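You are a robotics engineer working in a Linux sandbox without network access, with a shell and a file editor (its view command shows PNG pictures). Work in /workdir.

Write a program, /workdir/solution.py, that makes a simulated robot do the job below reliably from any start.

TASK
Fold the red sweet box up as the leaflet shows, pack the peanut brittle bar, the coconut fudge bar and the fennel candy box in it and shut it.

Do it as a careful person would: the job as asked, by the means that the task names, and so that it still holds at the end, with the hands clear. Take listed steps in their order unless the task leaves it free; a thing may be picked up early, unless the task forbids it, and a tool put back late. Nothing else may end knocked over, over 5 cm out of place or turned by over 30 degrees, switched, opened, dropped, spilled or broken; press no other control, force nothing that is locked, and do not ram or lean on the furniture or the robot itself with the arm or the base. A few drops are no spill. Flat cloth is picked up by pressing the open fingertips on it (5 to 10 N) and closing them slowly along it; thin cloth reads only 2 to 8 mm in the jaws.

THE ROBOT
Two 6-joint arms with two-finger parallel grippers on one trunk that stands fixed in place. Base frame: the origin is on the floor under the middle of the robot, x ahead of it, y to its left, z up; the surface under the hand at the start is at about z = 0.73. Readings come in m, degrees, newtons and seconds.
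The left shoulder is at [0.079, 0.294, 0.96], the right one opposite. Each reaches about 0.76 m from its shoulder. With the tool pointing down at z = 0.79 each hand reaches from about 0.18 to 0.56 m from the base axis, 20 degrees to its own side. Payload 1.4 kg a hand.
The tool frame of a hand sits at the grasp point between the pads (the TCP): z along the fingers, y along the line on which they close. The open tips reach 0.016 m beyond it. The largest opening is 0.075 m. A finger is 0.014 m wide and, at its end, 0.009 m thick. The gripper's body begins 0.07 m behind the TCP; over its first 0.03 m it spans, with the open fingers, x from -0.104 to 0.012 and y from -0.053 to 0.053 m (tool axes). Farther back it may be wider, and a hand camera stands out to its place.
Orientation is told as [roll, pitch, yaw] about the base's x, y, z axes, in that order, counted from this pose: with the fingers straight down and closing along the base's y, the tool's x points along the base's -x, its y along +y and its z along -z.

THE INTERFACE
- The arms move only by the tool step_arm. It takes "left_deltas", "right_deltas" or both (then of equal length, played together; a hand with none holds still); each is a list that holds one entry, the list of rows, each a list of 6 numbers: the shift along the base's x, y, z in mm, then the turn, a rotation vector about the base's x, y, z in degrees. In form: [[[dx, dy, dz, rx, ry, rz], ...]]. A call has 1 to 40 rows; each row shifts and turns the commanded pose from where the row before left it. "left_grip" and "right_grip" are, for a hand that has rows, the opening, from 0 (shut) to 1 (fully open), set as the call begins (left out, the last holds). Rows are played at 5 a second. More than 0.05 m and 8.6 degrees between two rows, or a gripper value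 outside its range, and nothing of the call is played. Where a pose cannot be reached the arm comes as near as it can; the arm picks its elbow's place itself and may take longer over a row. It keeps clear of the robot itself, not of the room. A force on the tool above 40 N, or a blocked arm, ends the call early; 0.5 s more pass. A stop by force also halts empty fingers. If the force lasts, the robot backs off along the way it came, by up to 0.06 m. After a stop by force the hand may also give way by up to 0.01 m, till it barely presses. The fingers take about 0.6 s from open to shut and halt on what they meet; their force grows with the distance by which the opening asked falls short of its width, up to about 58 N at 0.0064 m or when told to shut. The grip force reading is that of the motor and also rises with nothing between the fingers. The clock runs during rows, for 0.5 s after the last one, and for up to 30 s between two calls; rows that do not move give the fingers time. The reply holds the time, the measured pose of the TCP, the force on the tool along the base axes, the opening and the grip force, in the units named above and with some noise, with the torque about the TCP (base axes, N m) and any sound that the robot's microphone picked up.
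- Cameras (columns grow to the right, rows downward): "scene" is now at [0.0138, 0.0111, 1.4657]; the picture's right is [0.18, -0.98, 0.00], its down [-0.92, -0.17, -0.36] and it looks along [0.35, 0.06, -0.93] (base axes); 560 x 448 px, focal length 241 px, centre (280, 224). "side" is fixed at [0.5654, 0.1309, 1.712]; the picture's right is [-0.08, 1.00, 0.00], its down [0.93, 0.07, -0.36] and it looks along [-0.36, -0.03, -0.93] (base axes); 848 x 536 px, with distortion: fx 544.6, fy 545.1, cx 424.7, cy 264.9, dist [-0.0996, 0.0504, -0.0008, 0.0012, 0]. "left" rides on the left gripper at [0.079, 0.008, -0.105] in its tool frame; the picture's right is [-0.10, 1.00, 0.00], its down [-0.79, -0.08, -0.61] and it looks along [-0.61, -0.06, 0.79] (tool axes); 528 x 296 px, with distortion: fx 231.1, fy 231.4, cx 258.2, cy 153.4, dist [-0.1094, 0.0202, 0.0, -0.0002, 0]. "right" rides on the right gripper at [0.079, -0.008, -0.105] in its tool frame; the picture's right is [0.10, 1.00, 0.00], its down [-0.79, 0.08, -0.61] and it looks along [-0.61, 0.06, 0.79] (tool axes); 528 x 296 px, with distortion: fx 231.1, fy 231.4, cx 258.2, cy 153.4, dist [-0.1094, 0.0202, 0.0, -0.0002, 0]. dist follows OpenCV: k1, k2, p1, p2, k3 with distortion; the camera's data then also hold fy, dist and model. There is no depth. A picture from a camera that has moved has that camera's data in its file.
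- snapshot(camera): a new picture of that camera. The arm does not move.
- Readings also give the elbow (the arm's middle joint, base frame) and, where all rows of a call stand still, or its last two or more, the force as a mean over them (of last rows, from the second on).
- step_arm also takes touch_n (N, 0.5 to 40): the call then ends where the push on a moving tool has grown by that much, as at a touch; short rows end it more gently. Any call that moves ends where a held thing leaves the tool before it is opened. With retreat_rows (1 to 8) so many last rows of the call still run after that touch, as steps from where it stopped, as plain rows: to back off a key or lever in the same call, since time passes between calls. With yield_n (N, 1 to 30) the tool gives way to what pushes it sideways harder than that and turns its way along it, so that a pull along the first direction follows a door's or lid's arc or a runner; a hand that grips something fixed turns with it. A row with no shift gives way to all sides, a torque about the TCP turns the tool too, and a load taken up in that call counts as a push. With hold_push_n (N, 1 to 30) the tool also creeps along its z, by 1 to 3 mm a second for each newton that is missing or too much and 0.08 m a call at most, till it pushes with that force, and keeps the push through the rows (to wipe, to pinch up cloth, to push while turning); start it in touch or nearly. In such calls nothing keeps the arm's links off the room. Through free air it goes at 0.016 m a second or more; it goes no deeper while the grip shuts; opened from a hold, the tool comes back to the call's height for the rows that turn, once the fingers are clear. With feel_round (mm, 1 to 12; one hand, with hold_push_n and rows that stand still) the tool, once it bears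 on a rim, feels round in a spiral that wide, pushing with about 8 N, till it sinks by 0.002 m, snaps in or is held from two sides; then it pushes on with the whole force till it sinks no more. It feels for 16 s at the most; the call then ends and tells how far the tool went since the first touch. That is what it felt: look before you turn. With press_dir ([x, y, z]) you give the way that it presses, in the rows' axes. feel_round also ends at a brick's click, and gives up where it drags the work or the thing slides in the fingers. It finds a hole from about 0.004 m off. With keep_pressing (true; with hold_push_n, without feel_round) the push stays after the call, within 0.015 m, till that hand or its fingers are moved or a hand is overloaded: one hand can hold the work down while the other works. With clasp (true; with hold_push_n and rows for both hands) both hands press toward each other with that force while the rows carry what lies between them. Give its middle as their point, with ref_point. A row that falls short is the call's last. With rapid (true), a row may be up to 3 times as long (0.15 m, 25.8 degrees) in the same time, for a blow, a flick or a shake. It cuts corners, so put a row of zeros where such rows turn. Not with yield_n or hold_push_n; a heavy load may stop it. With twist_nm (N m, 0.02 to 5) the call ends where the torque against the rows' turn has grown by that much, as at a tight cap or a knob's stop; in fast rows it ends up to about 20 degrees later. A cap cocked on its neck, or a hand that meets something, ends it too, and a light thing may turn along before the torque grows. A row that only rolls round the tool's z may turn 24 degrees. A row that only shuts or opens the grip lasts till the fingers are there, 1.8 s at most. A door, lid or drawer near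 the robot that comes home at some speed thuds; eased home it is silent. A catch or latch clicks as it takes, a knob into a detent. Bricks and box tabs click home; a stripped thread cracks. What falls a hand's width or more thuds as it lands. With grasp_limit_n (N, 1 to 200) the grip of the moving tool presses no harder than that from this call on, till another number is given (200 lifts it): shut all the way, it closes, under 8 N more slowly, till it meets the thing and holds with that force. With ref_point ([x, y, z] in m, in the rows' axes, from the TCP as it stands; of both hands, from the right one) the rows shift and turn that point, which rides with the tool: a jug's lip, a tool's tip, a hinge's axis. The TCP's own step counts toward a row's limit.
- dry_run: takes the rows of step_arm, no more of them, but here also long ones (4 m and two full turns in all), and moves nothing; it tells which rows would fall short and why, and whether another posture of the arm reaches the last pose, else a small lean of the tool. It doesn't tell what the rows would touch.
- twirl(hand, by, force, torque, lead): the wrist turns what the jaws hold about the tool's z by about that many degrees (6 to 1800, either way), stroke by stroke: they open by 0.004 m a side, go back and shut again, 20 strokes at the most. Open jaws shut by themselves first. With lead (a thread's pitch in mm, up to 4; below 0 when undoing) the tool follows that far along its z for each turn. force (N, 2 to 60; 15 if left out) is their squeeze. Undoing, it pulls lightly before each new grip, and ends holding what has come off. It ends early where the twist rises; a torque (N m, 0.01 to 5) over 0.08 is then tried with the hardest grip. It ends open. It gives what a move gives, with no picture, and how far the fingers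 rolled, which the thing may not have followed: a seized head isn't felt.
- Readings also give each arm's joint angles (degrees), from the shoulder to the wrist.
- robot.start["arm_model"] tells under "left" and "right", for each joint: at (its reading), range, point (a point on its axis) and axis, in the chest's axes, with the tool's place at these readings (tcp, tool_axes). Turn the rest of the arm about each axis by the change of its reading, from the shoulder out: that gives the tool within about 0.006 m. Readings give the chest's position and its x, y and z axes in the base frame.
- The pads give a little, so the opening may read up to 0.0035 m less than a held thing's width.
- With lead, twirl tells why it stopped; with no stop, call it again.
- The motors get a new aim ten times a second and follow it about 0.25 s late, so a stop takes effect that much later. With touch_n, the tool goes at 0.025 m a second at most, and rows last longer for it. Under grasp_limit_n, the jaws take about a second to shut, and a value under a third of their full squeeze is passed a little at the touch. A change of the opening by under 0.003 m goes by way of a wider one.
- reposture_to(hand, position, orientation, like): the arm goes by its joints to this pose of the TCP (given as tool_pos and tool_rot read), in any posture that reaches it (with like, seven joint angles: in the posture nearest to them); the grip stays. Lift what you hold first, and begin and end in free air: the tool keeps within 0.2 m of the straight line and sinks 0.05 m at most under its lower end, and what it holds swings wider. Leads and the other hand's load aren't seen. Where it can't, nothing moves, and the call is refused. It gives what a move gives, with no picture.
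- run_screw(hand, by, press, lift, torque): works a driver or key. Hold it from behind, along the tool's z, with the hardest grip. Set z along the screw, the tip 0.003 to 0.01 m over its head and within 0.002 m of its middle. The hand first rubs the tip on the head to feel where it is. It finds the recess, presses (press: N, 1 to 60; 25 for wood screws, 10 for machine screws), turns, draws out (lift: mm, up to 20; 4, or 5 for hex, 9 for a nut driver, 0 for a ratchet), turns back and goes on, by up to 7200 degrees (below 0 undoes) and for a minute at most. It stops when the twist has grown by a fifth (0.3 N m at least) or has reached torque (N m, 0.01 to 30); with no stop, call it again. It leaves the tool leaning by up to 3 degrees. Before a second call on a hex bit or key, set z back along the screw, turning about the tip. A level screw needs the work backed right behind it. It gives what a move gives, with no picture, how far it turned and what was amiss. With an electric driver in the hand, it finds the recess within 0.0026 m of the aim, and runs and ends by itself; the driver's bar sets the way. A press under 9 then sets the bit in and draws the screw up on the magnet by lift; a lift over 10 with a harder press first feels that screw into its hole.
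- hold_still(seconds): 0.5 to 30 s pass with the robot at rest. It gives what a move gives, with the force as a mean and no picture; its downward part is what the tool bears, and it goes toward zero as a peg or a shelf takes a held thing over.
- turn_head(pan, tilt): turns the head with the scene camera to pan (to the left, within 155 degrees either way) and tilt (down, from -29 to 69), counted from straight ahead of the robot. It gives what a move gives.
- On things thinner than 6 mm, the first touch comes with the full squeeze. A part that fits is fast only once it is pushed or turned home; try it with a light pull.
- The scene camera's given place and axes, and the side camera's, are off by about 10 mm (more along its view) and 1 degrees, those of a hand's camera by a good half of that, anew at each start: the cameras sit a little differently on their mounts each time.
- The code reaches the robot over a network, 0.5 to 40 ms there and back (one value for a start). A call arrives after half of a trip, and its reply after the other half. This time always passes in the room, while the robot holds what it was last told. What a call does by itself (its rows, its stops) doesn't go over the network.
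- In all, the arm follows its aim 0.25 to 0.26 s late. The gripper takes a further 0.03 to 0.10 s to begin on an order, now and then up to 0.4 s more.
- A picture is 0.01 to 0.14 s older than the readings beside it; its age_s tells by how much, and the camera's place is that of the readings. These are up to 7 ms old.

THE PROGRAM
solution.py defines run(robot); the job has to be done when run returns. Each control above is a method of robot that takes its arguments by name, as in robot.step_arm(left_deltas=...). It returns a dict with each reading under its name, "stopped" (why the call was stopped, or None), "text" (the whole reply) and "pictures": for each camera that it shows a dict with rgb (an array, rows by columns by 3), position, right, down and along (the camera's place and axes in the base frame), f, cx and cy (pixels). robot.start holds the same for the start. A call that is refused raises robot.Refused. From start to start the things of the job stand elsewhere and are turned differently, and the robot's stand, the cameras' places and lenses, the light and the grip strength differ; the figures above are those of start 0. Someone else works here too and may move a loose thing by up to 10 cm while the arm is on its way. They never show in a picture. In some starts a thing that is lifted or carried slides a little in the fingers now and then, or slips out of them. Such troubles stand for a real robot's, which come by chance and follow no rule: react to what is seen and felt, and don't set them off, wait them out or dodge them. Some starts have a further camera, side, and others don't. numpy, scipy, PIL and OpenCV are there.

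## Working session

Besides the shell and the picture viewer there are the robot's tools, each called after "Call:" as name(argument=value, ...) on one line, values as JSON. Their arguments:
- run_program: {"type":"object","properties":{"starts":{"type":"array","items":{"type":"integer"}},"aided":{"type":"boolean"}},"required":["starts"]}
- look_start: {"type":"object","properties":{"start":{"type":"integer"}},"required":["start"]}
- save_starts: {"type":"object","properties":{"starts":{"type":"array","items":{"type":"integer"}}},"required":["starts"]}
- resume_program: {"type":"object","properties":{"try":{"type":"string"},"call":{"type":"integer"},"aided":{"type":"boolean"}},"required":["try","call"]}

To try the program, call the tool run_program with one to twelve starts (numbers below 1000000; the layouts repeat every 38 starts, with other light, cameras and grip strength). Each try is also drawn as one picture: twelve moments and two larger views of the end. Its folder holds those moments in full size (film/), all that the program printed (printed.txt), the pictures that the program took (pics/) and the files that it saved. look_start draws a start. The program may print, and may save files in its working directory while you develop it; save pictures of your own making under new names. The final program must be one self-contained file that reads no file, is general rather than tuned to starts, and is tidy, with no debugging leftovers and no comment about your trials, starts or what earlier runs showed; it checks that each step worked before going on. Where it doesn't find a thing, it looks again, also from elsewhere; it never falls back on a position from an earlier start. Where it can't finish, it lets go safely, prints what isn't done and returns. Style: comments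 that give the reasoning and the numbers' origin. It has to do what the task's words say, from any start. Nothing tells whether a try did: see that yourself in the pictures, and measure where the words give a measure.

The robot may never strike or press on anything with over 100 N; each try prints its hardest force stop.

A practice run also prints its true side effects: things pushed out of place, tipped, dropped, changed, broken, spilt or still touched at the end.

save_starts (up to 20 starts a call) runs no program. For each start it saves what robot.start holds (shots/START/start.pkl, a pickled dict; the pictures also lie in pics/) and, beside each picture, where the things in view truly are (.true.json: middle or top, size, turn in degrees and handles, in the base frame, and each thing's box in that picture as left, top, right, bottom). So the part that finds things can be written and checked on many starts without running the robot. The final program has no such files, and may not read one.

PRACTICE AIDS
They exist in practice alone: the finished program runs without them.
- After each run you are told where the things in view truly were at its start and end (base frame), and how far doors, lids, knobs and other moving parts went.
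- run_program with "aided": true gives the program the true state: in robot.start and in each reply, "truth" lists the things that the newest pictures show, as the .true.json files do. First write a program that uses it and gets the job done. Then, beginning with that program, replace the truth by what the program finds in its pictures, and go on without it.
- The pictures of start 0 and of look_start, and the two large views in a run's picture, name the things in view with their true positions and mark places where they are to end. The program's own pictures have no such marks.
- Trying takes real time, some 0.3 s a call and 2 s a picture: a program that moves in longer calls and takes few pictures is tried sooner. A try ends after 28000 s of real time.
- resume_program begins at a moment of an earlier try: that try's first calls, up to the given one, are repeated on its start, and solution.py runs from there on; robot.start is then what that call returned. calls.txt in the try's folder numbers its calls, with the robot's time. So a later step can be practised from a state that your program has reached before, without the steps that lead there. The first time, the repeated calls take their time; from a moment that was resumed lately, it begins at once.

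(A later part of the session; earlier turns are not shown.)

```bash
cd /workdir; cat src/75_sweets.py; grep -E "STAGE|TROUBLE|WRONG|PLACE|NOTE" runs/102_start28/log.txt | cut -c1-220 | head -150
```

```text
# ---------------------------------------------------------------------------------------------------- the sweets

def list_grasps():
    """Grasps across a sweet's width in its own frame, and what each costs: upright, square and in the middle is best."""
    lean, roll, yaw, flip, along = (values.ravel() for values in np.meshgrid(
        np.arange(-50, 51, 5), [0, -7, 7, -14, 14], [0, -12, 12, -24, 24], [90, -90], [0, -22, 22]))
    poses = at(np.outer(along, X), rz(yaw) @ rx(roll) @ ry(lean) @ rz(flip) @ DOWN)
    lift = 2.5 - put(poses, np.vstack(hand_parts(45)))[..., 2].min(-1)
    costs = np.abs(lean) + 3 * np.abs(roll) + 2 * np.abs(yaw) + 2 * np.abs(along)
    return moved(poses, np.outer(lift, Z))[lift < 13], costs[lift < 13]


GRASPS, GRASP_COSTS = list_grasps()
UPRIGHT = GRASPS[GRASP_COSTS == 0]
JAW = finger_points(3, 70)
HOUSING = np.vstack([block(BODY.min(0), BODY.max(0), 12), WRIST, CAMERA])
STACK = vector(0, -4, 0)            # in the box: here the gripper's body clears the lid, and the fingers the front wall


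def opening(name):
    return SWEETS[name][0][1] + 22


def crowding(hand, name, poses):
    """What it costs that the open hand comes near other things in these poses; infinite if it would hit one."""
    job, jaw = hand.job, JAW + Y * opening(name) / 2
    fingers = put(poses, np.vstack([jaw, jaw * (1, -1, 1)]))
    gaps = [sweet_distance(other, place, fingers).min() - 2 for other, place in job.sweets.items() if other != name]
    # The fingers may brush the box's walls, which guide them. The gripper's body must not come down on a panel.
    if min(gaps) > 0:
        gaps.append(job.card_distance(put(poses, HOUSING)).min() - 5)
    if min(gaps) > 0:
        gaps.append(job.card_distance(fingers).min() + .7)
    if min(gaps) <= 0:
        return np.inf
    return 5 * np.maximum(6 - np.array(gaps), 0).sum() + 3 * max(48 - job.card_distance(hand.motor(poses)).min(), 0)


def choose_grasp(job, name, hands, goals=()):
    """The cheapest way to take a sweet, and to lay it at one of the goals if there are any: (hand, grasp, goal), or None."""
    least, choice = np.inf, None
    for hand in hands:
        for goal in goals if len(goals) else [job.sweets[name]]:
            poses = np.array([moved(end @ GRASPS, up * Z) for end in (job.sweets[name], goal) for up in (0, 45)])
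            ease = hand.ease(poses).min(0)
            # Each time that an arm has failed to reach, more room is asked for.
            costs = np.where(ease > min(2 + 1.5 * len(job.awkward), 7), GRASP_COSTS + 3 * np.maximum(AMPLE - ease, 0), np.inf)
            for i in np.argsort(costs):
                if costs[i] < least and (cost := costs[i] + crowding(hand, name, poses[:, i])) < least:
                    least, choice = cost, (hand, GRASPS[i], goal)
    return choice


def held(hand, name):
    return -5 < hand.width - SWEETS[name][0][1] < 8


def lower(hand, pose):
    hand.go(moved(pose, 15 * Z), step=20)
    hand.go(pose, step=8)
    hand.check_arrival(14)


def transfer(name, hand, grasp, goal, height):
    """Pick a sweet up and lay it down at the goal, coming from that height."""
    job = hand.job
    hand.clear_way()
    hand.travel(moved(job.sweets[name] @ grasp, 70 * Z), OPEN)
    # Loose things get moved about, so the last look comes just before the hand goes down.
    found = [] if job.holds(job.sweets[name]) else find_sweet(name, [hand.snap()], job.tints)
    if found and norm(found[0][1][:3, 3] - job.sweets[name][:3, 3]) > 12:
        raise Trouble(f'the {name} has moved')
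    pose, job.fresh = job.sweets[name] @ grasp, False
    hand.go(moved(pose, 25 * Z), grip=opening(name))
    hand.go(pose, step=10)
    hand.go(grip=0, squeeze=18, wait=6)
    if not held(hand, name):
        hand.go(wait=5)                     # the jaws are sometimes late
    if not held(hand, name):
        hand.go(grip=opening(name), wait=3)
        raise Trouble(f'the jaws missed the {name}')
    hand.load = put(inv(grasp), solid(name))
    try:
        hand.go(moved(pose, 45 * Z), step=15)
        if held(hand, name):
            hand.travel(moved(goal @ grasp, height * Z))
        if held(hand, name):
            lower(hand, goal @ grasp)
        if not held(hand, name):
            raise Trouble(f'the {name} slipped out')
    except Trouble:
        if held(hand, name):                # it is laid back, not dropped
            hand.go(moved(hand.pose(), 40 * Z), step=15)
            hand.travel(moved(pose, 45 * Z))
            lower(hand, pose)
            hand.go(grip=opening(name) - 4, wait=3)
        raise
    finally:
        hand.load = np.zeros((0, 3))
    job.sweets[name] = goal
    hand.go(grip=opening(name) - 4, wait=3)
    hand.go(moved(hand.aim, (height + 20) * Z), step=20)


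def room_for(job, name, poses):
    """How far a sweet would lie from the table's edge, the things on the table, the card and the other sweets."""
    outlines = put(poses, block(*footprint(name)[::2], 30))
    gaps = [FLOOR.read(np.minimum(job.room.table, job.room.free), outlines) + 15, job.card_distance(outlines)]
    gaps += [sweet_distance(other, pose, outlines) for other, pose in job.sweets.items() if other != name]
    return np.min(gaps, (0, 2))


def draw_out(job, name):
    """A fingertip drags a sweet that no hand can grasp: in the box to its middle, elsewhere toward open table."""
    pose = job.sweets[name]
    if job.holds(pose):
        ways, gains = (put(job.box, STACK) - pose[None, :3, 3]) * (1, 1, 0), np.ones(1)
    else:
        ways = put(rz(np.arange(0, 360, 20)), 55 * X)
        now, midway, then = (room_for(job, name, moved(pose, part * ways)) for part in (0, .5, 1))
        gains = np.minimum(then, 30) / 30 + unit(ways) @ unit(vector(400, .7 * pose[1, 3], 0) - pose[:3, 3])
        ways, gains = (values[np.minimum(midway, then) > np.minimum(now - 3, 10)] for values in (ways, gains))
    if not len(ways):
        raise Trouble(f'the {name} is hemmed in')
    drag(job, put(pose, vector([-20, 0, 20], 0, SWEETS[name][0][2])), ways, gains)


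def set_aside(job, name):
    """Lay a sweet where it is easy to pick up again, away from where the box and the hands have been or will be."""
    job.let_go()
    job.spot(name)
    choice = choose_grasp(job, name, job.hands.values())
    if choice is None:
        return draw_out(job, name)
    hand, grasp, _ = choice
    goals = lying(*np.mgrid[140:540:20, -560:561:20, 0:360:30].reshape(3, -1))
    ease = np.minimum(hand.ease(goals @ grasp), np.max([hand.ease(goals @ upright) for upright in UPRIGHT], 0))
    gap, unswept = room_for(job, name, goals), FLOOR.read(FLOOR.distance(job.swept), put(goals, footprint(name))).min(-1)
    # The box is worked on in front of either shoulder, and its panels reach about 300 mm from its middle.
    busy = [job.box[:3, 3], vector(400, 110 * hand.side, 0), vector(400, -110 * hand.side, 0)]
    scores = (np.minimum(unswept, 70) + np.minimum(gap, 60) / 2 + np.minimum(cKDTree(busy).query(goals[:, :3, 3])[0], 360) / 4
              + 3 * np.minimum(ease, AMPLE) - norm(goals[:, :3, 3] - job.sweets[name][:3, 3]) / 50)
    allowed = np.flatnonzero((gap > 30) & (ease > 5))
    for goal in goals[allowed[np.argsort(-scores[allowed])]]:
        if norm(difference(goal, job.sweets[name])) < 25:
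            return
        if np.isfinite(crowding(hand, name, moved(goal @ grasp, np.outer((0, 45), Z)))):
            return transfer(name, hand, grasp, goal, 50)
    draw_out(job, name)


def make_way(job, boxes, poses, spots=np.zeros((0, 3))):
    """Set aside the sweets that the box would meet on its way, or the hands at its end. Tells whether there were any."""
    card = put(boxes, np.vstack([rim(job.angles), block((-93, -59, 0), (93, 59, 1), 24)])).reshape(-1, 3)
    points = np.vstack([card, spots, *[hand.points(hand.world(pose, boxes[-1]), OPEN) for hand, pose, _ in poses]])
    job.swept |= FLOOR.fill(hull_of(points[points[:, 2] < 40]))
    # A sweet that has been moved three times is left where it is: it comes to no harm by being pushed along.
    in_the_way = [name for name, pose in job.sweets.items() if name not in job.packed and job.moves.count(name) < 3
                  and not job.holds(pose) and sweet_distance(name, pose, points).min() < 20]
    for name in in_the_way:
        job.moves.append(name)
        set_aside(job, name)
    return bool(in_the_way)


def stowed(job, name):
    """Whether a sweet lies in the box, clear of the strips along the walls where the wings and the flap come down,
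    and, if another is to go on top of it, near the middle."""
    pose = inv(job.box) @ job.sweets[name]
    clear = (np.abs(put(pose, footprint(name))[:, :2] - (0, 6)) < (76, 53)).all()
    return clear and (len(job.packed) == len(SWEETS) - 1 or (np.abs(pose[:2, 3] - STACK[:2]) < (24, 16)).all())


def pack(job, name):
    """Stack a sweet in the middle of the box, or as near to it as the one below allows."""
    below = [put(inv(job.box), job.sweets[other][:3, 3]) for other in job.packed[-1:]]
    goal = shift(np.mean([STACK, *below], 0) * (1, 1, 0) + Z * (job.stack_height() + 1))
    side = LEFT if job.sweets[name][1, 3] > -100 else RIGHT
    hand = arrange(job, [moved(goal @ UPRIGHT[0], up * Z) for up in (0, 90)], [side])
    job.spot(name)
    if not stowed(job, name):
        choice = choose_grasp(job, name, [hand], job.box @ goal @ rz([0, 180]))
        if choice is None:
            return draw_out(job, name) if job.holds(job.sweets[name]) else set_aside(job, name)
        transfer(name, *choice, 85)
        job.spot(name)
    if stowed(job, name):
        job.packed.append(name)
0 0s STAGE survey()
82 108s STAGE fold_front()
121 196s TROUBLE Trouble('the peanut brittle bar has moved') ['counted:128', 'fold_front:2179', 'lay_out:1838', 'shove:1813', 'make_way:2006', 'set_aside:1992', 'transfer:1916']
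252 458s NOTE  {'heard': 'thud'}
266 492s NOTE  {'heard': 'thud, thud'}
285 527s NOTE  {'heard': 'thud'}
```

```bash
cd /workdir; cat lg.py | head -30; grep -vE "^[0-9]+ [0-9]+s (R|L) |DRY" runs/102_start28/log.txt | cut -c1-260 | head -130; ls runs/102_start28 | head -20
```

```text
"""lg.py run start [from [to]] : filtered log"""
import sys,re
run,start=sys.argv[1:3]; a=[int(x) for x in sys.argv[3:] if x.isdigit()]
for l in open(f'runs/{int(run):03d}_start{start}/log.txt'):
    m=re.match(r'(\d+) ',l); n=int(m.group(1)) if m else None
    l=re.sub(r'\[ +','[',re.sub(r' +',' ',l)).replace('. ',' ').replace('.]',']').replace('-0 ','0 ').replace('-0]','0]').replace(' F[0 0 0]','').replace(' t0','').replace(' | box',' |')
    if a:
        if n is not None and a[0]<=n<=(a[1] if len(a)>1 else 1e9): print(l[:200],end='' if len(l)<=200 else '\n')
    elif re.search('TROUBLE|LOOK|STAGE|NOTE|PLACE|DRY|Error',l): print(l[:200],end='' if len(l)<=200 else '\n')
0 0s STAGE survey()
0 0s TRY survey() 1
1 1s survey:1245 r w75.1 
3 3s survey:1245 l w74.7 
6 4s travel:700 r w75.1 
9 6s travel:700 r w75.1 
12 8s travel:700 r w75.1 
15 10s travel:700 r w75.1 
18 14s travel:700 l w74.7 
21 16s travel:700 l w74.7 
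24 18s travel:700 l w74.7 
27 20s travel:700 l w74.7 
30 26s travel:700 l [-379 -417  283] err[ 0 -1  3][ 0 -1  0] F[0. 0. 0.] w74.7 
32 30s travel:700 r [-22 136 185] err[ 0 -2  2][-1  0  0] F[0. 0. 0.] w75.1 
35 33s travel:700 r [ 43  65 152] err[ 2  1 -2][1 0 0] F[0. 0. 0.] w75.1 
38 36s travel:700 r [ 35   9 128] err[ 1 -2 -1][0 0 0] F[0. 0. 0.] w75.1 
41 40s travel:700 r [ 24  39 225] err[ 1 -1  0][-1  0  0] F[0. 0. 0.] w75.1 
44 42s travel:700 r [-45  15 176] err[ 0 -1  1][0 0 0] F[0. 0. 0.] w75.1 
47 45s travel:700 r [ 69 -76 176] err[ 2  0 -2][0 0 0] F[0. 0. 0.] w75.1 
51 57s travel:700 r [ 95 -31 160] err[ 1 -1  3][0 0 0] F[0. 0. 0.] w75.1 
54 60s travel:700 r [  7  27 195] err[-2  0  3][0 1 0] F[0. 0. 0.] w75.1 
57 67s travel:700 r [-21 160 282] err[2 4 2][0 0 0] F[0. 0. 0.] w75.1 
59 71s travel:700 l [-110  -98  167] err[ 6  1 -2][0 0 0] F[0. 0. 0.] w74.7 
62 75s travel:700 l [-55 -37  85] err[ 0 -1 -2][0 1 0] F[0. 0. 0.] w74.7 
65 79s travel:700 l [-102   -7  156] err[ 1  1 -1][0 0 0] F[0. 0. 0.] w74.7 
68 83s travel:700 l [  1 -79 123] err[ 1 -3  1][0 0 0] F[0. 0. 0.] w74.7 
71 88s travel:700 l [-38  22 191] err[1 1 0][0 0 0] F[0. 0. 0.] w74.7 
74 92s travel:700 l [ -84 -107   93] err[ 1 -5 -1][0 0 0] F[0. 0. 0.] w74.7 
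78 103s travel:700 l [-96 -32 134] err[ 1 -3 -5][0 1 0] F[0. 0. 0.] w74.7 
81 108s travel:700 l [-38 -42 235] err[ 0  0 -2][0 0 0] F[0. 0. 0.] w74.7 
82 108s SURVEY [9.6 0.1 0.6] [('peanut', array([ 1.2, -1.1, -0.2])), ('coconu', array([-4.1, -0.2, -1. ])), ('fennel', array([-5.1, -0.2, -0.9]))]
82 108s STAGE fold_front()
82 108s TRY fold_front() 1
84 134s travel:700 l [-351 -440  281] err[-4 -1  1][0 0 0] F[0. 0. 0.] w74.7  | box[-0.  0.  0.] t0
86 138s travel:700 r [-155  189   28] err[ 0  2 -2][0 0 0] F[0. 0. 0.] w0.1  | box[-0.   0.   0.6] t0
87 139s shove:1818 r [-154  187    0] err[ 2  1 -2][0 0 0] F[0. 0. 0.] w0.1  | box[-0.   0.   0.6] t0
88 140s shove:1819 r [-153  187   -1] err[ 2  1 -1][ 0 -1  0] F[ 0.  0. -1.] w0.1  | box[-0.   0.   0.6] t0
89 141s shove:1822 r [-121  190   -1] err[-5 -1 -1][0 1 0] F[ 0.  0. -1.] w0.1  | box[11.5 -4.  -4.4] t0
90 143s shove:1822 r [-105  192   -1] err[-5 -1 -1][0 1 0] F[ 0.  0. -1.] w0.1  | box[17.5 -6.8 -7.5] t0
91 144s shove:1822 r [-118  190    0] err[-3 -1  0][-1  0  0] F[ 0.  0. -1.] w0.1  | box[10.6 -3.8 -5.2] t0
92 146s shove:1829 r [-156  182   36] err[-2  0  1][0 0 0] F[0. 0. 0.] w0.1  | box[-4.2  0.7 -0.4] t0
94 149s travel:700 r [-91 110  78] err[-2 -1  2][-1  1  0] F[0. 0. 0.] w74.9  | box[-4.2  0.7 -0.4] t0
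95 149s LOOK 1v 110 0.86 0.000 cpu0.6  [ 297.3 -166.   217.6] err [ 0.9 -0.9 -0.4] {} 
97 153s travel:700 r [-94 -12  98] err[-2  0 -1][0 0 0] F[0. 0. 0.] w74.9  | box[-0.9  0.9  0.1] t0
98 153s LOOK 2v 197 0.90 0.001 cpu1.5  [ 297.3 -166.   217.4] err [0.3 0.2 0.1] {} 
98 153s TRY fold_front() 2
100 160s travel:700 r [-190   71   29] err[ 0 -1 -1][0 0 0] F[0. 0. 0.] w0.1  | box[-0.3 -0.2  0.2] t0
101 162s shove:1818 r [-189   76   -1] err[ 1  3 -3][0 0 0] F[0. 0. 0.] w0.1  | box[-0.3 -0.2  0.2] t0
102 162s shove:1819 r [-189   75   -1] err[ 1  3 -1][0 0 0] F[ 0.  0. -1.] w0.1  | box[-0.3 -0.2  0.2] t0
103 164s shove:1822 r [-179   41    0] err[ 2 20  0][4 0 0] F[ 0.  0. -1.] w0.1  | box[ 6.8 -9.2  4.2] t0
104 165s shove:1825 r [-178   27    0] err[ 4  6 -2][2 0 0] F[ 0.  0. -1.] w0.1  | box[  9.8 -15.2   7.2] t0
105 166s shove:1822 r [-173    9    0] err[ 3  9 -2][2 0 0] F[ 0.  0. -1.] w0.1  | box[ 14.2 -22.3  10.2] t0
106 168s shove:1822 r [-177   30    0] err[ 4  9 -2][ 2 -1  0] F[ 0.  0. -1.] w0.1  | box[ -0.7 -19.5   5.3] t0
107 169s shove:1829 r [-179   80   34] err[ 2  3 -1][0 0 0] F[0. 0. 0.] w0.1  | box[-14.5  -1.8  -2.7] t0
109 172s travel:700 r [-110  150   56] err[-1  1 -1][0 0 0] F[0. 0. 0.] w75.0  | box[-14.5  -1.8  -2.7] t0
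110 172s LOOK 1v 131 0.82 0.000 cpu0.1  [313.6 -98.9 242.6] err [ 0.3  1.  -0.1] {} 
112 174s travel:700 r [-73 133  81] err[ 2  2 -1][0 0 0] F[0. 0. 0.] w75.0  | box[-0.3 -1.   0.1] t0
113 174s LOOK 2v 259 0.78 0.000 cpu0.2  [313.6 -98.9 242.6] err [ 0.5  0.8 -0.1] {} 
113 174s TRY fold_front() 3
115 183s travel:700 r [ -69 -172  171] err[ 0 -3 -2][0 0 0] F[0. 0. 0.] w75.0  | box[-0.5 -0.8 -0. ] t0
118 191s travel:700 r [-94 234 281] err[2 1 1][0 0 0] F[0. 0. 0.] w75.0  | box[-0.5 -0.8  0.1] t0
120 196s travel:700 l [  94 -208   71] err[ 2  0 -3][0 0 0] F[0. 0. 0.] w74.7  | box[-0.5 -0.8 -0. ] t0
121 196s PRINT trouble: the peanut brittle bar has moved
121 196s TROUBLE Trouble('the peanut brittle bar has moved') ['counted:128', 'fold_front:2179', 'lay_out:1838', 'shove:1813', 'make_way:2006', 'set_aside:1992', 'transfer:1916']
125 205s travel:700 l [  51 -104   69] err[-3 -1  0][0 0 0] F[0. 0. 0.] w74.7  | box[-0.5 -0.8 -0. ] t0
126 205s LOOK 1v 157 0.78 0.006 cpu0.1  [313.6 -98.9 242.4] err [ 1.5 -0.3 -0.2] {} 
126 205s TRY fold_front() 4
128 214s travel:700 l [  80 -165  137] err[-1  1 -2][0 0 0] F[0. 0. 0.] w74.7  | box[-1.5  0.3  0.2] t0
131 225s travel:700 l [  36 -242   75] err[1 0 3][0 0 0] F[0. 0. 0.] w74.7  | box[-1.5  0.3  0.2] t0
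133 226s transfer:1918 l [  35 -240   29] err[-1  2  1][0 0 0] F[0. 0. 0.] w64.0  | box[-1.5  0.3  0.2] t0
134 227s transfer:1919 l [  34 -242    4] err[-1 -1  1][0 0 0] F[0. 0. 0.] w64.0  | box[-1.5  0.3  0.2] t0
135 229s transfer:1920 l [  39 -243    3] err[ 3 -2  1][ 0 -1  0] F[0. 0. 0.] w41.6  | box[-1.5  0.3  0.2] t0
136 230s transfer:1928 l [  33 -243   45] err[-2 -1 -2][0 0 0] F[0. 0. 0.] w41.1  | box[-1.5  0.3  0.2] t0
138 232s travel:700 l [   9 -297   50] err[-1  0 -2][0 0 0] F[0. 0. 0.] w41.1  | box[-1.5  0.3  0.2] t0
139 233s lower:1903 l [   8 -297   13] err[-3  0 -4][0 1 0] F[0. 0. 0.] w41.1  | box[-1.5  0.3  0.2] t0
140 234s lower:1904 l [   9 -299    4] err[-1 -2  1][0 0 0] F[0. 0. 0.] w41.1  | box[-1.5  0.3  0.2] t0
141 236s transfer:1945 l [   9 -298    2] err[-2 -1 -1][0 0 0] F[0. 0. 0.] w60.5  | box[-1.5  0.3  0.2] t0
142 237s transfer:1946 l [  11 -298   74] err[ 1 -1  2][0 0 0] F[0. 0. 0.] w60.5  | box[-1.5  0.3  0.2] t0
144 240s travel:700 l [ 161 -184  182] err[ 3 -2  1][0 0 0] F[0. 0. 0.] w75.3  | box[-1.5  0.3  0.4] t0
147 249s travel:700 l [ 200 -193   80] err[ 3 -1  4][ 0 -1  0] F[0. 0. 0.] w75.3  | box[-1.5  0.3  0.4] t0
149 250s transfer:1918 l [ 197 -193   30] err[ 0 -1 -1][0 0 0] F[0. 0. 0.] w67.8  | box[-1.5  0.3  0.4] t0
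150 251s transfer:1919 l [ 197 -194    6] err[-1 -2  0][0 0 0] F[0. 0. 0.] w67.8  | box[-1.5  0.3  0.4] t0
151 253s transfer:1920 l [ 197 -192    5] err[ 0  0 -1][0 0 0] F[0. 0. 0.] w45.1  | box[-1.5  0.3  0.4] t0
152 254s transfer:1928 l [ 196 -192   47] err[-2  0 -4][0 0 0] F[0. 0. 0.] w45.1  | box[-1.5  0.3  0.4] t0
154 261s travel:700 l [  92 -228   56] err[0 0 0][0 0 0] F[0. 0. 0.] w45.1  | box[-1.5  0.3  0.2] t0
155 262s lower:1903 l [  92 -226   24] err[0 1 3][0 0 0] F[0. 0. 0.] w45.1  | box[-1.5  0.3  0.2] t0
156 263s lower:1904 l [  90 -227    5] err[-2  0 -1][0 0 0] F[0. 0. 0.] w45.1  | box[-1.5  0.3  0.2] t0
157 264s transfer:1945 l [  91 -227    5] err[-1  1 -1][0 0 0] F[0. 0. 0.] w64.4  | box[-1.5  0.3  0.2] t0
158 266s transfer:1946 l [  93 -228   75] err[ 1 -1 -1][0 0 0] F[0. 0. 0.] w64.4  | box[-1.5  0.3  0.4] t0
161 277s travel:700 l [  49 -127   79] err[ 0 -2 -3][0 0 0] F[0. 0. 0.] w75.0  | box[-1.5  0.3  0.2] t0
162 277s LOOK 1v 186 0.74 0.007 cpu0.9  [313.6 -98.9 242.4] err [ 1.2  0.2 -0.1] {'outer': -6, 'top': 6} 
164 281s travel:700 l [  43 -101   65] err[1 0 0][0 0 0] F[0. 0. 0.] w75.0  | box[-1.2 -0.2  0.1] t0
165 281s LOOK 2v 328 0.80 0.006 cpu1.4  [313.6 -98.9 242.4] err [ 0.6 -0.1 -0.2] {'top': 4} 
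165 281s TRY fold_front() 5
167 289s travel:700 l [  -1 -298  178] err[-1  0 -3][0 1 0] F[0. 0. 0.] w75.0  | box[-0.6  0.1  0.2] t0
170 293s travel:700 l [  62 -231  153] err[-2  1  0][0 0 0] F[0. 0. 0.] w75.0  | box[-0.6  0.1  0.2] t0
171 293s TRY fold_front() 6
173 301s travel:700 l [  36 -193  170] err[ 1 -1  0][0 0 0] F[0. 0. 0.] w75.0  | box[-0.6  0.1  0.2] t0
174 301s TRY fold_front() 7
176 311s travel:700 l [-231 -386  281] err[-2  0  1][0 0 0] F[0. 0. 0.] w75.0  | box[-0.6  0.1  0.4] t0
178 314s travel:700 r [-113  240   28] err[ 1  2 -2][ 0  0 -1] F[0. 0. 0.] w0.1  | box[-0.6  0.1  0.4] t0
179 315s shove:1818 r [-113  238    0] err[ 1 -1 -2][0 0 0] F[0. 0. 0.] w0.1  | box[-0.6  0.1  0.4] t0
180 316s shove:1819 r [-113  238    0] err[ 1 -1  0][0 0 0] F[ 0.  0. -1.] w0.1  | box[-0.6  0.1  0.4] t0
181 317s shove:1822 r [-124  193    0] err[2 5 0][ 1 -1  1] F[ 0.  0. -1.] w0.1  | box[  5.2 -27.5   3.4] t0
182 319s shove:1822 r [-127  178    0] err[ 4 10  0][ 2 -1  0] F[ 0.  0. -1.] w0.1  | box[  3.7 -42.9   4. ] t0
183 320s shove:1825 r [-129  171    0] err[ 2  3 -2][ 1 -1  0] F[ 0.  0. -1.] w0.1  | box[  5.5 -47.5   5. ] t0
184 321s shove:1822 r [-127  195    0] err[-1  6 -2][ 1 -1  0] F[ 0.  0. -1.] w0.1  | box[ -8.7 -33.4  -0.6] t0
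185 322s shove:1829 r [-115  244   36] err[-3  3  1][0 0 0] F[0. 0. 0.] w0.1  | box[-20.8  -3.8  -6. ] t0
187 326s travel:700 r [-13 230 116] err[-1 -1  2][0 0 0] F[0. 0. 0.] w74.3  | box[-20.8  -3.8  -6.4] t0
188 326s LOOK 1v 125 0.81 0.000 cpu1.0  [328.5   6.3 258.2] err [ 0.2 -0.5 -0.3] {} 
190 331s travel:700 r [-82 219  99] err[-3  0 -1][0 0 0] F[0. 0. 0.] w74.3  | box[-0.2  0.5  0.3] t0
191 331s LOOK 2v 257 0.78 0.000 cpu2.8  [328.5   6.3 258.2] err [-0.2 -0.1 -0.5] {} 
191 331s TRY fold_front() 8
193 342s travel:700 r [-35 358 282] err[3 1 2][0 0 0] F[0. 0. 0.] w74.3  | box[0.2 0.1 0.8] t0
195 347s travel:700 l [ 202 -169  188] err[ 0 -1  2][0 0 0] F[0. 0. 0.] w75.0  | box[0.2 0.1 0.8] t0
198 358s travel:700 l [ 185 -201   50] err[-1 -2 -3][0 1 0] F[0. 0. 0.] w0.0  | box[0.2 0.1 0.8] t0
199 359s drag:1684 l [ 197 -201   23] err[2 0 1][0 0 1] F[0. 0. 0.] w0.0  | box[0.2 0.1 0.8] t0
200 360s drag:1685 l [ 197 -203   20] err[ 1 -1  1][0 0 0] F[ 0.  0. -3.] w0.0  | box[0.2 0.1 0.8] t0
201 362s drag:1686 l [ 151 -172   21] err[12 -7  2][-1 -2 -1] F[ 0.  0. -3.] w0.0  | box[-4.7 30.8 -7.8] t0
202 362s drag:1687 l [ 151 -172   22] err[ 2  0 -3][0 0 0] F[0. 0. 0.] w0.0  | box[-4.7 30.8 -7.8] t0
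203 364s drag:1688 l [ 139 -170   57] err[ 0 -1 -1][0 0 0] F[0. 0. 0.] w0.0  | box[-4.7 30.8 -7.8] t0
205 368s travel:700 l [ -9 -92  93] err[3 0 0][0 0 0] F[0. 0. 0.] w75.0  | box[-4.7 30.8 -7.8] t0
206 368s LOOK 1v 142 0.75 0.004 cpu1.2  [326.8 -24.7 249.9] err [ 1.  -0.5 -0.2] {'inner': 4} 
208 371s travel:700 l [  11 -105   90] err[ 4 -1  1][0 0 0] F[0. 0. 0.] w75.0  | box[-1.   0.5  0.2] t0
209 371s LOOK 2v 288 0.76 0.002 cpu0.2  [326.8 -24.7 249.9] err [ 0.9 -0.4 -0.1] {} 
209 371s TRY fold_front() 9
211 379s travel:700 l [ 138 -247  131] err[ 0 -1 -1][0 0 0] F[0. 0. 0.] w75.0  | box[-0.9  0.4 -0.2] t0
214 389s travel:700 l [ 122 -213   54] err[-2  0  1][0 1 0] F[0. 0. 0.] w0.0  | box[-0.9  0.4  0.1] t0
215 390s drag:1684 l [ 127 -211   21] err[0 0 0][0 0 0] F[0. 0. 0.] w0.0  | box[-0.9  0.4  0.1] t0
216 391s drag:1685 l [ 126 -212   19] err[-1 -1  1][0 0 0] F[ 0.  0. -3.] w0.0  | box[-0.9  0.4  0.1] t0
calls.txt
film
film.png
log.txt
looks
pics
printed.txt
solution.py
st
views
```

```bash
cd /workdir; cat src/60_job.py
```

```text
# ---------------------------------------------------------------------------------------------------- knowing the scene

BOX_SPREAD = np.array([8, 8, .7, .4, .4, 4])        # how far a step may shift and turn the box unawares
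WANTED = np.r_[.7, .7, 9, 9, 9, .3, np.full(len(NAMES), 1.5)]       # how well a look should tell its place and folds


class Job:
    def __init__(self, robot):
        self.robot, self.rng = robot, np.random.default_rng(1)
        self.hands = {side: Hand(self, side) for side in (RIGHT, LEFT)}
        self.room, self.tints, self.sweets = Room(), {}, {}
        self.box, self.angles = None, dict.fromkeys(NAMES, 0.)
        self.outcomes = []                  # other angles that the steps since the last look may have left
        self.fresh = False                  # whether nothing has been touched since the last look
        self.locked, self.packed = [], []   # sides whose tabs are in their slots; sweets that are in the box
        self.swept, self.moves = FLOOR.fill(), []       # where sweets have been in the way, and which
        self.awkward = []                   # places of the box at which an arm has failed to reach in this stage
        self.clicks, self.done = 0, []      # how many tabs have clicked; the steps taken on the side wall in hand

    def call(self, control, **arguments):
        try:
            reply = getattr(self.robot, control)(**arguments)
        except self.robot.Refused as refusal:
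            raise Trouble(f'{control} was refused: {refusal}')
        if control not in ('snapshot', 'dry_run'):
            self.clicks += reply.get('heard', '').count('click')
            for hand in self.hands.values():
                hand.read(reply)
        return reply

    def wait(self, seconds):
        stopped = self.call('hold_still', seconds=seconds).get('stopped')
        if stopped:
            for hand in self.hands.values():
                hand.reset()
            raise Trouble(stopped)

    def free_hands(self):
        return [hand for hand in self.hands.values() if not hand.holding]

    def let_go(self):
        for hand in self.hands.values():
            if hand.holding:
                hand.retreat()

    def recover(self):
        """Get both hands clear after a trouble. Near each other the arms cut rows short unsaid, so they start afresh."""
        self.fresh = False
        for hand in sorted(self.hands.values(), key=lambda hand: bool(hand.holding)):
            for _ in range(2):
                try:
                    if hand.holding or hand.force.any() or (hand.clearances(hand.joints[None], hand.width)[0] < 20).any():
                        hand.retreat()
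                    hand.settle()
                    break
                except Trouble as trouble:
                    print('while backing off:', trouble)

    def card_distance(self, points):
        distance = np.full(points.shape[:-1], 60.)
        if self.box is not None:
            local, extent = put(inv(self.box), points), corners(self.angles)
            near = ((local > extent.min(0) - 40) & (local < extent.max(0) + 40)).all(-1)
            distance[near] = np.minimum(card_distance(local[near], self.angles), 60)
        return distance

    def survey(self):
        """Look over the table, calibrate both arms on the flat blank, and map the free table and the sweets."""
        self.box, views = None, []
        for hand in self.hands.values():
            hand.go(grip=OPEN, wait=3)
            views.append(hand.snap())
        for hand in self.hands.values():
            for x, y, tilt in ((370, 220, 25), (290, 190, 0), (225, 300, -8), (250, 380, 12)):
                views += hand.snap_from(hand.upright(vector(x, -hand.side * y, 225), tilt))
            own = [view for view in views if view.side == hand.side]
            hand.mount = fit_mount(hand, own)
            for view in own:
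                view.settle(hand)
        self.box = self.find_blank(views)
        sightings = [sighting for view in views for sighting in self.sight_blank(view)]
        for hand in self.hands.values():
            self.calibrate(sightings)
            hand.other.park()
            for pose in self.spread_lookouts(hand, [view.joints for view, *_ in sightings if view.side == hand.side]):
                for view in hand.snap_from(pose):
                    views.append(view)
                    sightings += self.sight_blank(view)
        self.calibrate(sightings, check=True)
        for view in views:
            view.settle(self.hands[view.side])
        ring = put(self.box, SHEET.points[np.abs(np.min(OUTSIDE, 0) - 20) < 1])
        for side in self.hands:
            self.tints[side] = np.median(np.vstack([look_up(colours(view), project(view.camera, ring[view.sees(ring)]))
                                                    for view in views if view.side == side]), 0)
        for name in SWEETS:
            found = find_sweet(name, views, self.tints)
            self.sweets[name] = found[0][1] if found else None
            if not found or found[0][0] > 8:
                self.spot(name)
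        self.room.survey(views, self.tints, [put(self.box, outline) for outline in OUTLINES]
                         + [put(pose, solid(name)) for name, pose in self.sweets.items()], self.hands[LEFT].pivots[0])
        self.fresh = True

    @staticmethod
    def fit_blank(view, guesses):
        """The flat blank as an arm sees it before calibration, when it may be 40 mm and 6 degrees off."""
        fits = [Fit([view], guess, {}, (40, 40, 25, 5, 5, 8), slack=(0, 0), reaches=(22, 16, 10, 6, 4, 2.5, 2))
                for guess in guesses]
        return [fit for fit in fits if fit.share > .75 and fit.matched > 70]

    def find_blank(self, views):
        reds = on_floor(views, [view.card for view in views])
        for peak in peaks_of(reds, 80, 2):
            around = peak + block((-150, -150, 0), (150, 150, 1), 30)
            for view in sorted(views, key=lambda view: -view.sees(around).sum())[:4]:
                fits = self.fit_blank(view, search_box([view], {}, peak, 130, 180))
                if fits:
                    return lying(*place_of(max(fits, key=lambda fit: fit.matched).box))
        raise Trouble('the flat blank is not to be seen')

    def sight_blank(self, view):
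        """The blank's pose in the camera's frame and the weight that it deserves, if the view shows it well."""
        fits = (self.fit_blank(view, [self.box])
                or self.fit_blank(view, search_box([view], {}, place_of(self.box), 90, 16)[:1]))
        floor = np.diag(np.repeat([.6, .12], 3) ** 2)       # what the arm model leaves unexplained
        return [(view, inv(view.camera) @ fit.box, inv(np.linalg.cholesky(fit.covariance[:6, :6] + floor)))
                for fit in fits]

    def spread_lookouts(self, hand, visited):
        """Lookouts on the blank with the joints as far apart as can be, in the order of a short round."""
        poses, joints, shares = hand.lookouts(put(self.box, EDGE_POINTS[::6]), 270, 420)
        if len(poses) < 20:
            raise Trouble(f'the {hand.name} hand cannot get a look at the blank')
        chosen = []
        for _ in range(8):
            novelty = norm(joints[:, None] - np.vstack([hand.joints, *visited, *joints[chosen]])).min(1)
            chosen.append((novelty * np.minimum(shares, .7) ** 4).argmax())
        last = hand.joints
        while chosen:
            nearest = chosen.pop(np.abs(joints[chosen] - last).max(1).argmin())
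            last = joints[nearest]
            yield poses[nearest]

    def calibrate(self, sightings, check=False):
        """Find the errors of both arms, and the blank's place, that make all sightings of the blank agree."""
        groups = {side: [np.array(column) for column in zip(*[(view.joints, view.lag, seen, weight)
                                                              for view, seen, weight in sightings if view.side == side])]
                  for side in self.hands}

        def misses(state):
            for (side, hand), errors in zip(self.hands.items(), state[:36].reshape(2, 18)):
                if groups[side]:
                    joints, lags, seen, weights = groups[side]
                    blank = hand.true(joints, lags, ERROR_MEAN + ERROR_SPREAD * errors)[0] @ hand.mount @ seen
                    yield dot(weights, difference(blank, lying(*state[36:]))[:, None])

        state = least_squares(lambda state: np.r_[np.vstack([*misses(state)]).ravel(), state[:36]],
                              np.r_[np.zeros(36), place_of(self.box)], loss='soft_l1', f_scale=2, max_nfev=20).x
        agreeing = [(norm(miss) < 6).sum() for miss in misses(state)]
        if check and (len(agreeing) < 2 or min(agreeing) < 6 or sum(agreeing) < .8 * len(sightings)):
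            raise Trouble('the sightings of the blank disagree')
        self.box = lying(*state[36:])
        for hand, errors in zip(self.hands.values(), state[:36].reshape(2, 18)):
            hand.errors = ERROR_MEAN + ERROR_SPREAD * errors
            hand.aim = hand.true(hand.planned, -hand.lead)[0]

    # ---- following the box as it is folded

    def expect(self, *outcomes):
        """The angles that the coming step should leave; after them, those that it leaves when it goes wrong."""
        self.outcomes += [{name: self.angles[name] for name in outcomes[0]}, *outcomes[1:]]
        self.angles, self.fresh = self.angles | outcomes[0], False

    def in_doubt(self):
        return [name for name in NAMES if any(name in outcome for outcome in self.outcomes)]

    def spreads(self):
        """How far each crease may be from where it is thought to be."""
        spreads = dict.fromkeys(NAMES, 5) | {'base': 3 if self.angles['base'] > 3 else .3} | dict.fromkeys(self.in_doubt(), 15)
        spreads |= {on_side(name, side): .5 for side in self.locked for name in SIDE_PANELS if name != 'wing'}
        return np.array(list(spreads.values()))

    def best_lookout(self, hand, known):
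        """The lookout that tells most about what is least known, and what would then be known (an inverse covariance)."""
        poses, joints, shares = hand.lookouts(put(self.box, corners(self.angles)), 190, 340)
        nearest = cKDTree(put(self.box, rim(self.angles))).query((poses @ hand.mount)[:, :3, 3])[0]
        effort = np.abs(joints - hand.joints).max(1) / 100 + np.maximum(130 - nearest, 0) / 20      # close up, the card is too thick
        panels, other, options = self.box @ frames(self.angles), hand.other.bulk(), []
        for i in np.argsort(effort / 4 - shares)[:30]:
            camera = poses[i] @ hand.mount
            points, across, numbers, on_red = visible_edges(camera, panels)
            effects = np.c_[twist_effects(points, across, self.box[:3, 3]), crease_effects(panels, points, across, numbers)]
            effects /= (1 + on_red + norm(points - camera[:3, 3]) / FOCAL)[:, None]
            effects = effects[~look_up(hand.blind | shadow(camera, *other), project(camera, points))]
            then = known + effects.T @ effects
            options.append((np.log1p(np.diag(inv(then)) / WANTED ** 2).sum() + effort[i], i, then))
        if not options:
            raise Trouble(f'the {hand.name} hand cannot get a look at the box')
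        _, i, known = min(options)
        return poses[i], known

    def look(self):
        """Measure the box's place and folds, from as many sides as it takes to be sure of them."""
        if self.fresh:
            return
        hand = min(self.free_hands(), key=lambda hand: norm(put(inv(self.box) @ hand.aim, TIP)))
        hand.clear_way()
        known, views, misfits = np.diag(1 / np.r_[BOX_SPREAD, self.spreads()] ** 2), [], 0
        for _ in range(10 if len(self.free_hands()) == 2 else 7):       # a box that is held may look better once let go
            if misfits == 2:                                # any panel may have been knocked
                self.outcomes.append({name: self.angles[name] for name in NAMES[1:]})
            if misfits % 2:                                 # an overview helps to find the box again
                views = views[-2:] + self.look_at(self.box[:3, 3] + self.rng.normal(0, 15 * misfits, 3) * (1, 1, 0), [hand], 180)
            else:
                pose, known = self.best_lookout(hand, known)
                views = views[-3:] + hand.snap_from(pose)
            if len(views) > bool(self.outcomes):
                fit = self.track(views)
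                # In the end the edges alone decide: something unknown may hide a part of the card.
                if fit.sound or (misfits > 6 and fit.share > .68 and fit.stray < .06):
                    self.adopt(fit)
                    doubted = [6 + NAMES.index(name) for name in self.in_doubt() if 'top' not in name and 'inner' not in name]
                    if len(views) > 2 or (fit.doubt < 2 * WANTED)[[0, 1, 5, *doubted]].all():
                        self.outcomes, self.fresh = [], True
                        return
                misfits += not fit.sound or misfits % 2
        raise Trouble('the box does not look as it should')

    def adopt(self, fit):
        self.move_box(lying(*place_of(fit.box)))
        self.angles = fit.angles | {'base': max(fit.angles['base'], 0)}

    def move_box(self, box):
        for name in self.packed:
            self.sweets[name] = box @ inv(self.box) @ self.sweets[name]
        self.box = box

    def track(self, views):
        """The best fit among the expected state, the likely mishaps, other places, and other angles of single creases."""
        for view in views:
            view.blind |= grown(shadow(view.camera, *[put(pose, solid(name)) for name, pose in self.sweets.items()]), 3)
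            if put(self.box, rim(self.angles))[:, 0].min() < BEAM[1, 0] + 60:       # card under the beam is hidden or dark
                view.blind |= shadow(view.camera, block(BEAM[0] * (1, 1, 0), BEAM[1] + (18, 0, 50), 40)) & ~view.card
            if len(self.locked) == 2:                       # wherever the sweets lie in the box, they hide its inside
                inside = shadow(view.camera, put(self.box, block((-80, -52, CARD), (80, 52, 55), 200)))
                view.blind |= grown(inside & ~view.card, 2)
        guesses = [self.angles] + [self.angles | outcome for outcome in self.outcomes]
        if len(self.free_hands()) == 2 and not self.locked:         # the box may have rocked back onto its lid
            guesses += [guess | {'base': angle, 'back': angle} for guess in guesses if 5 < guess['back'] < 95
                        for angle in min(guess['back'], 75) + np.array([0, 7])]
        if self.angles['base'] > 3:
            guesses.append(self.angles | {'base': 0})
        guesses = [guess for i, guess in enumerate(guesses) if guess not in guesses[:i]]
        spreads = self.spreads()

        def fit(box, angles):
            return Fit(views, box, angles, BOX_SPREAD, spreads + 5 * RIDES_ON[0] * (angles['base'] > 3))

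        def merit(fit):
            return fit.score - 2 * sum(np.log1p(((fit.angles[name] - self.angles[name]) / spread) ** 2)
                                       for name, spread in zip(NAMES, spreads) if spread > 1)

        fits = [fit(self.box, guess) for guess in guesses]
        if not any(fit.sound and fit.share > .72 for fit in fits):
            for guess in guesses:
                fits += [fit(box, guess) for box in search_box(views, guess, place_of(self.box), 150, 40)[:2]]
                fits += [fit(self.box, guess | {'back': guess['back'] + more}) for more in (-14, -7, 7, 14) if guess['back'] > 8]
        best = max(fits, key=merit)
        for number, name in enumerate(NAMES):
            if spreads[number] > 1 and name != 'base' and 'top' not in name and best.support[name] < .65:
                # The panels that ride on this crease may have been bent to make up for it, so they start afresh.
                start = best.angles | {other: best.guess[other] for other in np.array(NAMES)[RIDES_ON[:, number]]}
                step = 6 if name in ('back', 'lid') else 15
                angles = start[name] + step * np.arange(-3, 4) if spreads[number] < 15 else np.arange(-20, 125, step)
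                if spreads[number] > 5 or best.doubt[6 + number] < 4 or name in ('back', 'lid'):
                    fits = [fit(lying(*place_of(best.box)), start | {name: angle}) for angle in angles]
                    best = max([best] + [fit for fit in fits if fit.support[name] > .6 and fit.matched > best.matched + 4],
                               key=merit)
        # What the pictures do not bear out stays as it was thought to be.
        best.angles |= {name: best.guess[name] for name in NAMES if best.support[name] < .4}
        return best

    # ---- finding the sweets

    def look_at(self, place, hands, size=70):
        """A picture of a place on the table, and of what lies within the size of it, from well above."""
        options = []
        for hand in hands:
            poses, joints, shares = hand.lookouts(place + block((-size, -size, 0), (size, size, 1), 50), 130 + size, 270 + size)
            sights = unit((poses @ hand.mount)[:, :3, 3] - place)
            options += zip(shares + sights[:, 2] - np.abs(joints - hand.joints).max(1) / 400, [hand] * len(poses), poses)
        if not options:
            return []
        _, hand, pose = max(options, key=lambda option: option[0])
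        hand.clear_way()
        return hand.snap_from(pose)

    def holds(self, pose):
        """Whether a sweet at this pose is in the box."""
        return (np.abs(put(inv(self.box), pose[:3, 3])[:2]) < (90, 59)).all()

    def stack_height(self):
        return max([CARD] + [self.sweets[name][2, 3] + SWEETS[name][0][2] for name in self.packed])

    def spot(self, name):
        """Find a sweet: where it was last seen, else in the box, else all over the table. Any find is looked at closely."""
        places = [self.box[:3, 3], *vector([350, 480, 330, 500, 330, 350, 480], [280, 130, 80, -80, 450, -280, 330], 0)]
        if self.sweets[name] is not None:
            places.insert(0, self.sweets[name][:3, 3])
        for _ in range(12):
            if places:
                place = places.pop(0)
                views = self.look_at(place, self.free_hands())
                found = [option for option in find_sweet(name, views, self.tints, self.stack_height()) if self.holds(option[1])]
                found = found or find_sweet(name, views, self.tints)
                if found and found[0][0] < 6.5 and norm(found[0][1][:3, 3] - place) < 110:
                    self.sweets[name] = found[0][1]
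                    return self.spot_neighbours(name, views)
                places[:0] = [pose[:3, 3] for _, pose in found[:1]]
        raise Trouble(f'the {name} is not to be seen')

    def spot_neighbours(self, name, views):
        """The loose sweets beside one may have been pushed about as well."""
        for other, old in self.sweets.items():
            if other != name and old is not None and not self.holds(old):
                for doubt, pose in find_sweet(other, views, self.tints)[:1]:
                    if doubt < 6 and max(norm(pose[:3, 3] - near[:3, 3]) for near in (old, self.sweets[name])) < 130:
                        self.sweets[other] = pose
```

```bash
cd /workdir; grep -E "TRY|LOOK 2v|TROUBLE|NOTE|lower:1904|drag:1686|shove:1829" runs/102_start28/log.txt | cut -c1-150 | sed -n 14,90p
```

```text
165 281s TRY fold_front() 5
171 293s TRY fold_front() 6
174 301s TRY fold_front() 7
185 322s shove:1829 r [-115  244   36] err[-3  3  1][0 0 0] F[0. 0. 0.] w0.1  | box[-20.8  -3.8  -6. ] t0
191 331s LOOK 2v 257 0.78 0.000 cpu2.8  [328.5   6.3 258.2] err [-0.2 -0.1 -0.5] {} 
191 331s TRY fold_front() 8
201 362s drag:1686 l [ 151 -172   21] err[12 -7  2][-1 -2 -1] F[ 0.  0. -3.] w0.0  | box[-4.7 30.8 -7.8] t0
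209 371s LOOK 2v 288 0.76 0.002 cpu0.2  [326.8 -24.7 249.9] err [ 0.9 -0.4 -0.1] {} 
209 371s TRY fold_front() 9
217 393s drag:1686 l [  86 -174   20] err[10 -6  2][-1 -2 -1] F[ 0.  0. -3.] w0.0  | box[-3.4 15.5 -4.4] t0
225 406s LOOK 2v 309 0.79 0.008 cpu1.7  [324.  -39.7 245.4] err [ 0.9 -1.3 -0.3] {} 
225 406s TRY fold_front() 10
233 426s drag:1686 l [  33 -154   19] err[11 -7  1][-1 -2  0] F[ 0.  0. -3.] w0.1  | box[-1.8  3.1 -0.4] t0
241 436s LOOK 2v 270 0.80 0.005 cpu0.2  [324.  -41.7 244.7] err [ 1.3 -0.3 -0.1] {} 
241 436s TRY fold_front() 11
252 458s NOTE  {'heard': 'thud'}
252 458s shove:1829 r [-181   74   36] err[ 2  1 -2][0 0 0] F[0. 0. 0.] w0.2  | box[-9.  18.7 -8. ] t0
258 470s LOOK 2v 301 0.81 0.000 cpu1.6  [326.6   1.3 265.1] err [-0.9 -0.6 -0.3] {} 
258 470s TRY fold_front() 12
266 492s NOTE  {'heard': 'thud, thud'}
268 494s shove:1829 l [202  78  42] err[-2  2  0][0 0 0] F[0. 0. 0.] w0.0  | box[-22.6  -7.3  -5.4] t0
274 505s LOOK 2v 309 0.84 0.006 cpu1.6  [319.9  65.2 -73.5] err [ 0.2 -0.4 -0.2] {} 
274 505s TRY fold_front() 13
285 527s NOTE  {'heard': 'thud'}
285 527s shove:1829 r [ 91 251  39] err[-4  1  4][0 1 0] F[0. 0. 0.] w0.0  | box[-21.5  18.3  -5.7] t0
288 531s TRY fold_front() 14
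297 547s shove:1829 r [102 246  35] err[ 3 -2 -3][ 0 -1  0] F[0. 0. 0.] w0.1  | box[  3.8  -5.8 -10.1] t0
300 553s TRY fold_front() 15
309 568s shove:1829 r [ 98 254  31] err[ 5 -1 -6][-1 -1  0] F[0. 0. 0.] w0.1  | box[ 8.1  1.4 -6.2] t0
312 574s TRY fold_front() 16
321 588s shove:1829 r [148 165  36] err[3 6 1][ 0  0 -1] F[0. 0. 0.] w0.1  | box[ 1.  -3.4  0. ] t0
324 593s TRY fold_front() 17
335 615s shove:1829 l [160 185  46] err[3 1 5][0 0 0] F[0. 0. 0.] w0.1  | box[-1.2 -1.1  1.3] t0
338 622s TRY fold_front() 18
350 644s shove:1829 r [149 152  37] err[1 1 0][0 0 0] F[0. 0. 0.] w0.0  | box[ 2.5 -9.8 -5.7] t0
353 649s TRY fold_front() 19
362 665s shove:1829 r [156 151  35] err[ 5 -2 -4][-1 -1  0] F[0. 0. 0.] w0.0  | box[ 4.9 -8.9 -5.5] t0
365 669s TRY fold_front() 20
377 689s shove:1829 l [170  95  39] err[3 2 0][-1  0  0] F[0. 0. 0.] w0.0  | box[-6.1 -1.  -0.4] t0
380 695s TRY fold_front() 21
392 715s shove:1829 r [152 157  34] err[ 3  1 -3][-1  0  0] F[0. 0. 0.] w0.0  | box[-0.1 -3.3 -1.6] t0
395 720s TRY fold_front() 22
405 737s shove:1829 r [199 -71  35] err[1 1 0][0 0 0] F[0. 0. 0.] w0.0  | box[-12.    6.8  -2.4] t0
411 744s LOOK 2v 389 0.94 0.000 cpu0.2  [450.1  47.5   4.2] err [ 0.5  0.8 -0.3] {} 
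411 744s TRY fold_front() 23
419 756s shove:1829 r [178  77  35] err[ 1  2 -1][ 0 -1  0] F[0. 0. 0.] w0.1  | box[-0.2  0.5  0.7] t0
422 759s TRY fold_front() 24
433 780s shove:1829 l [117 246  42] err[ 2  2 -2][-1 -1  0] F[0. 0. 0.] w0.0  | box[-4.5 13.3 -2.3] t0
439 788s LOOK 2v 379 0.91 0.001 cpu0.2  [397.   56.   -6.5] err [-0.9 -1.  -0.2] {} 
439 788s TRY fold_front() 25
447 804s shove:1829 l [-147  159   37] err[ 3  1 -4][-1 -1  0] F[0. 0. 0.] w0.2  | box[ 3.4 -0.4 -0.9] t0
450 810s TRY fold_front() 26
459 822s shove:1829 l [165  92  37] err[1 1 0][0 0 0] F[0. 0. 0.] w0.0  | box[-7.1  3.  -1.1] t0
462 827s TRY fold_front() 27
```

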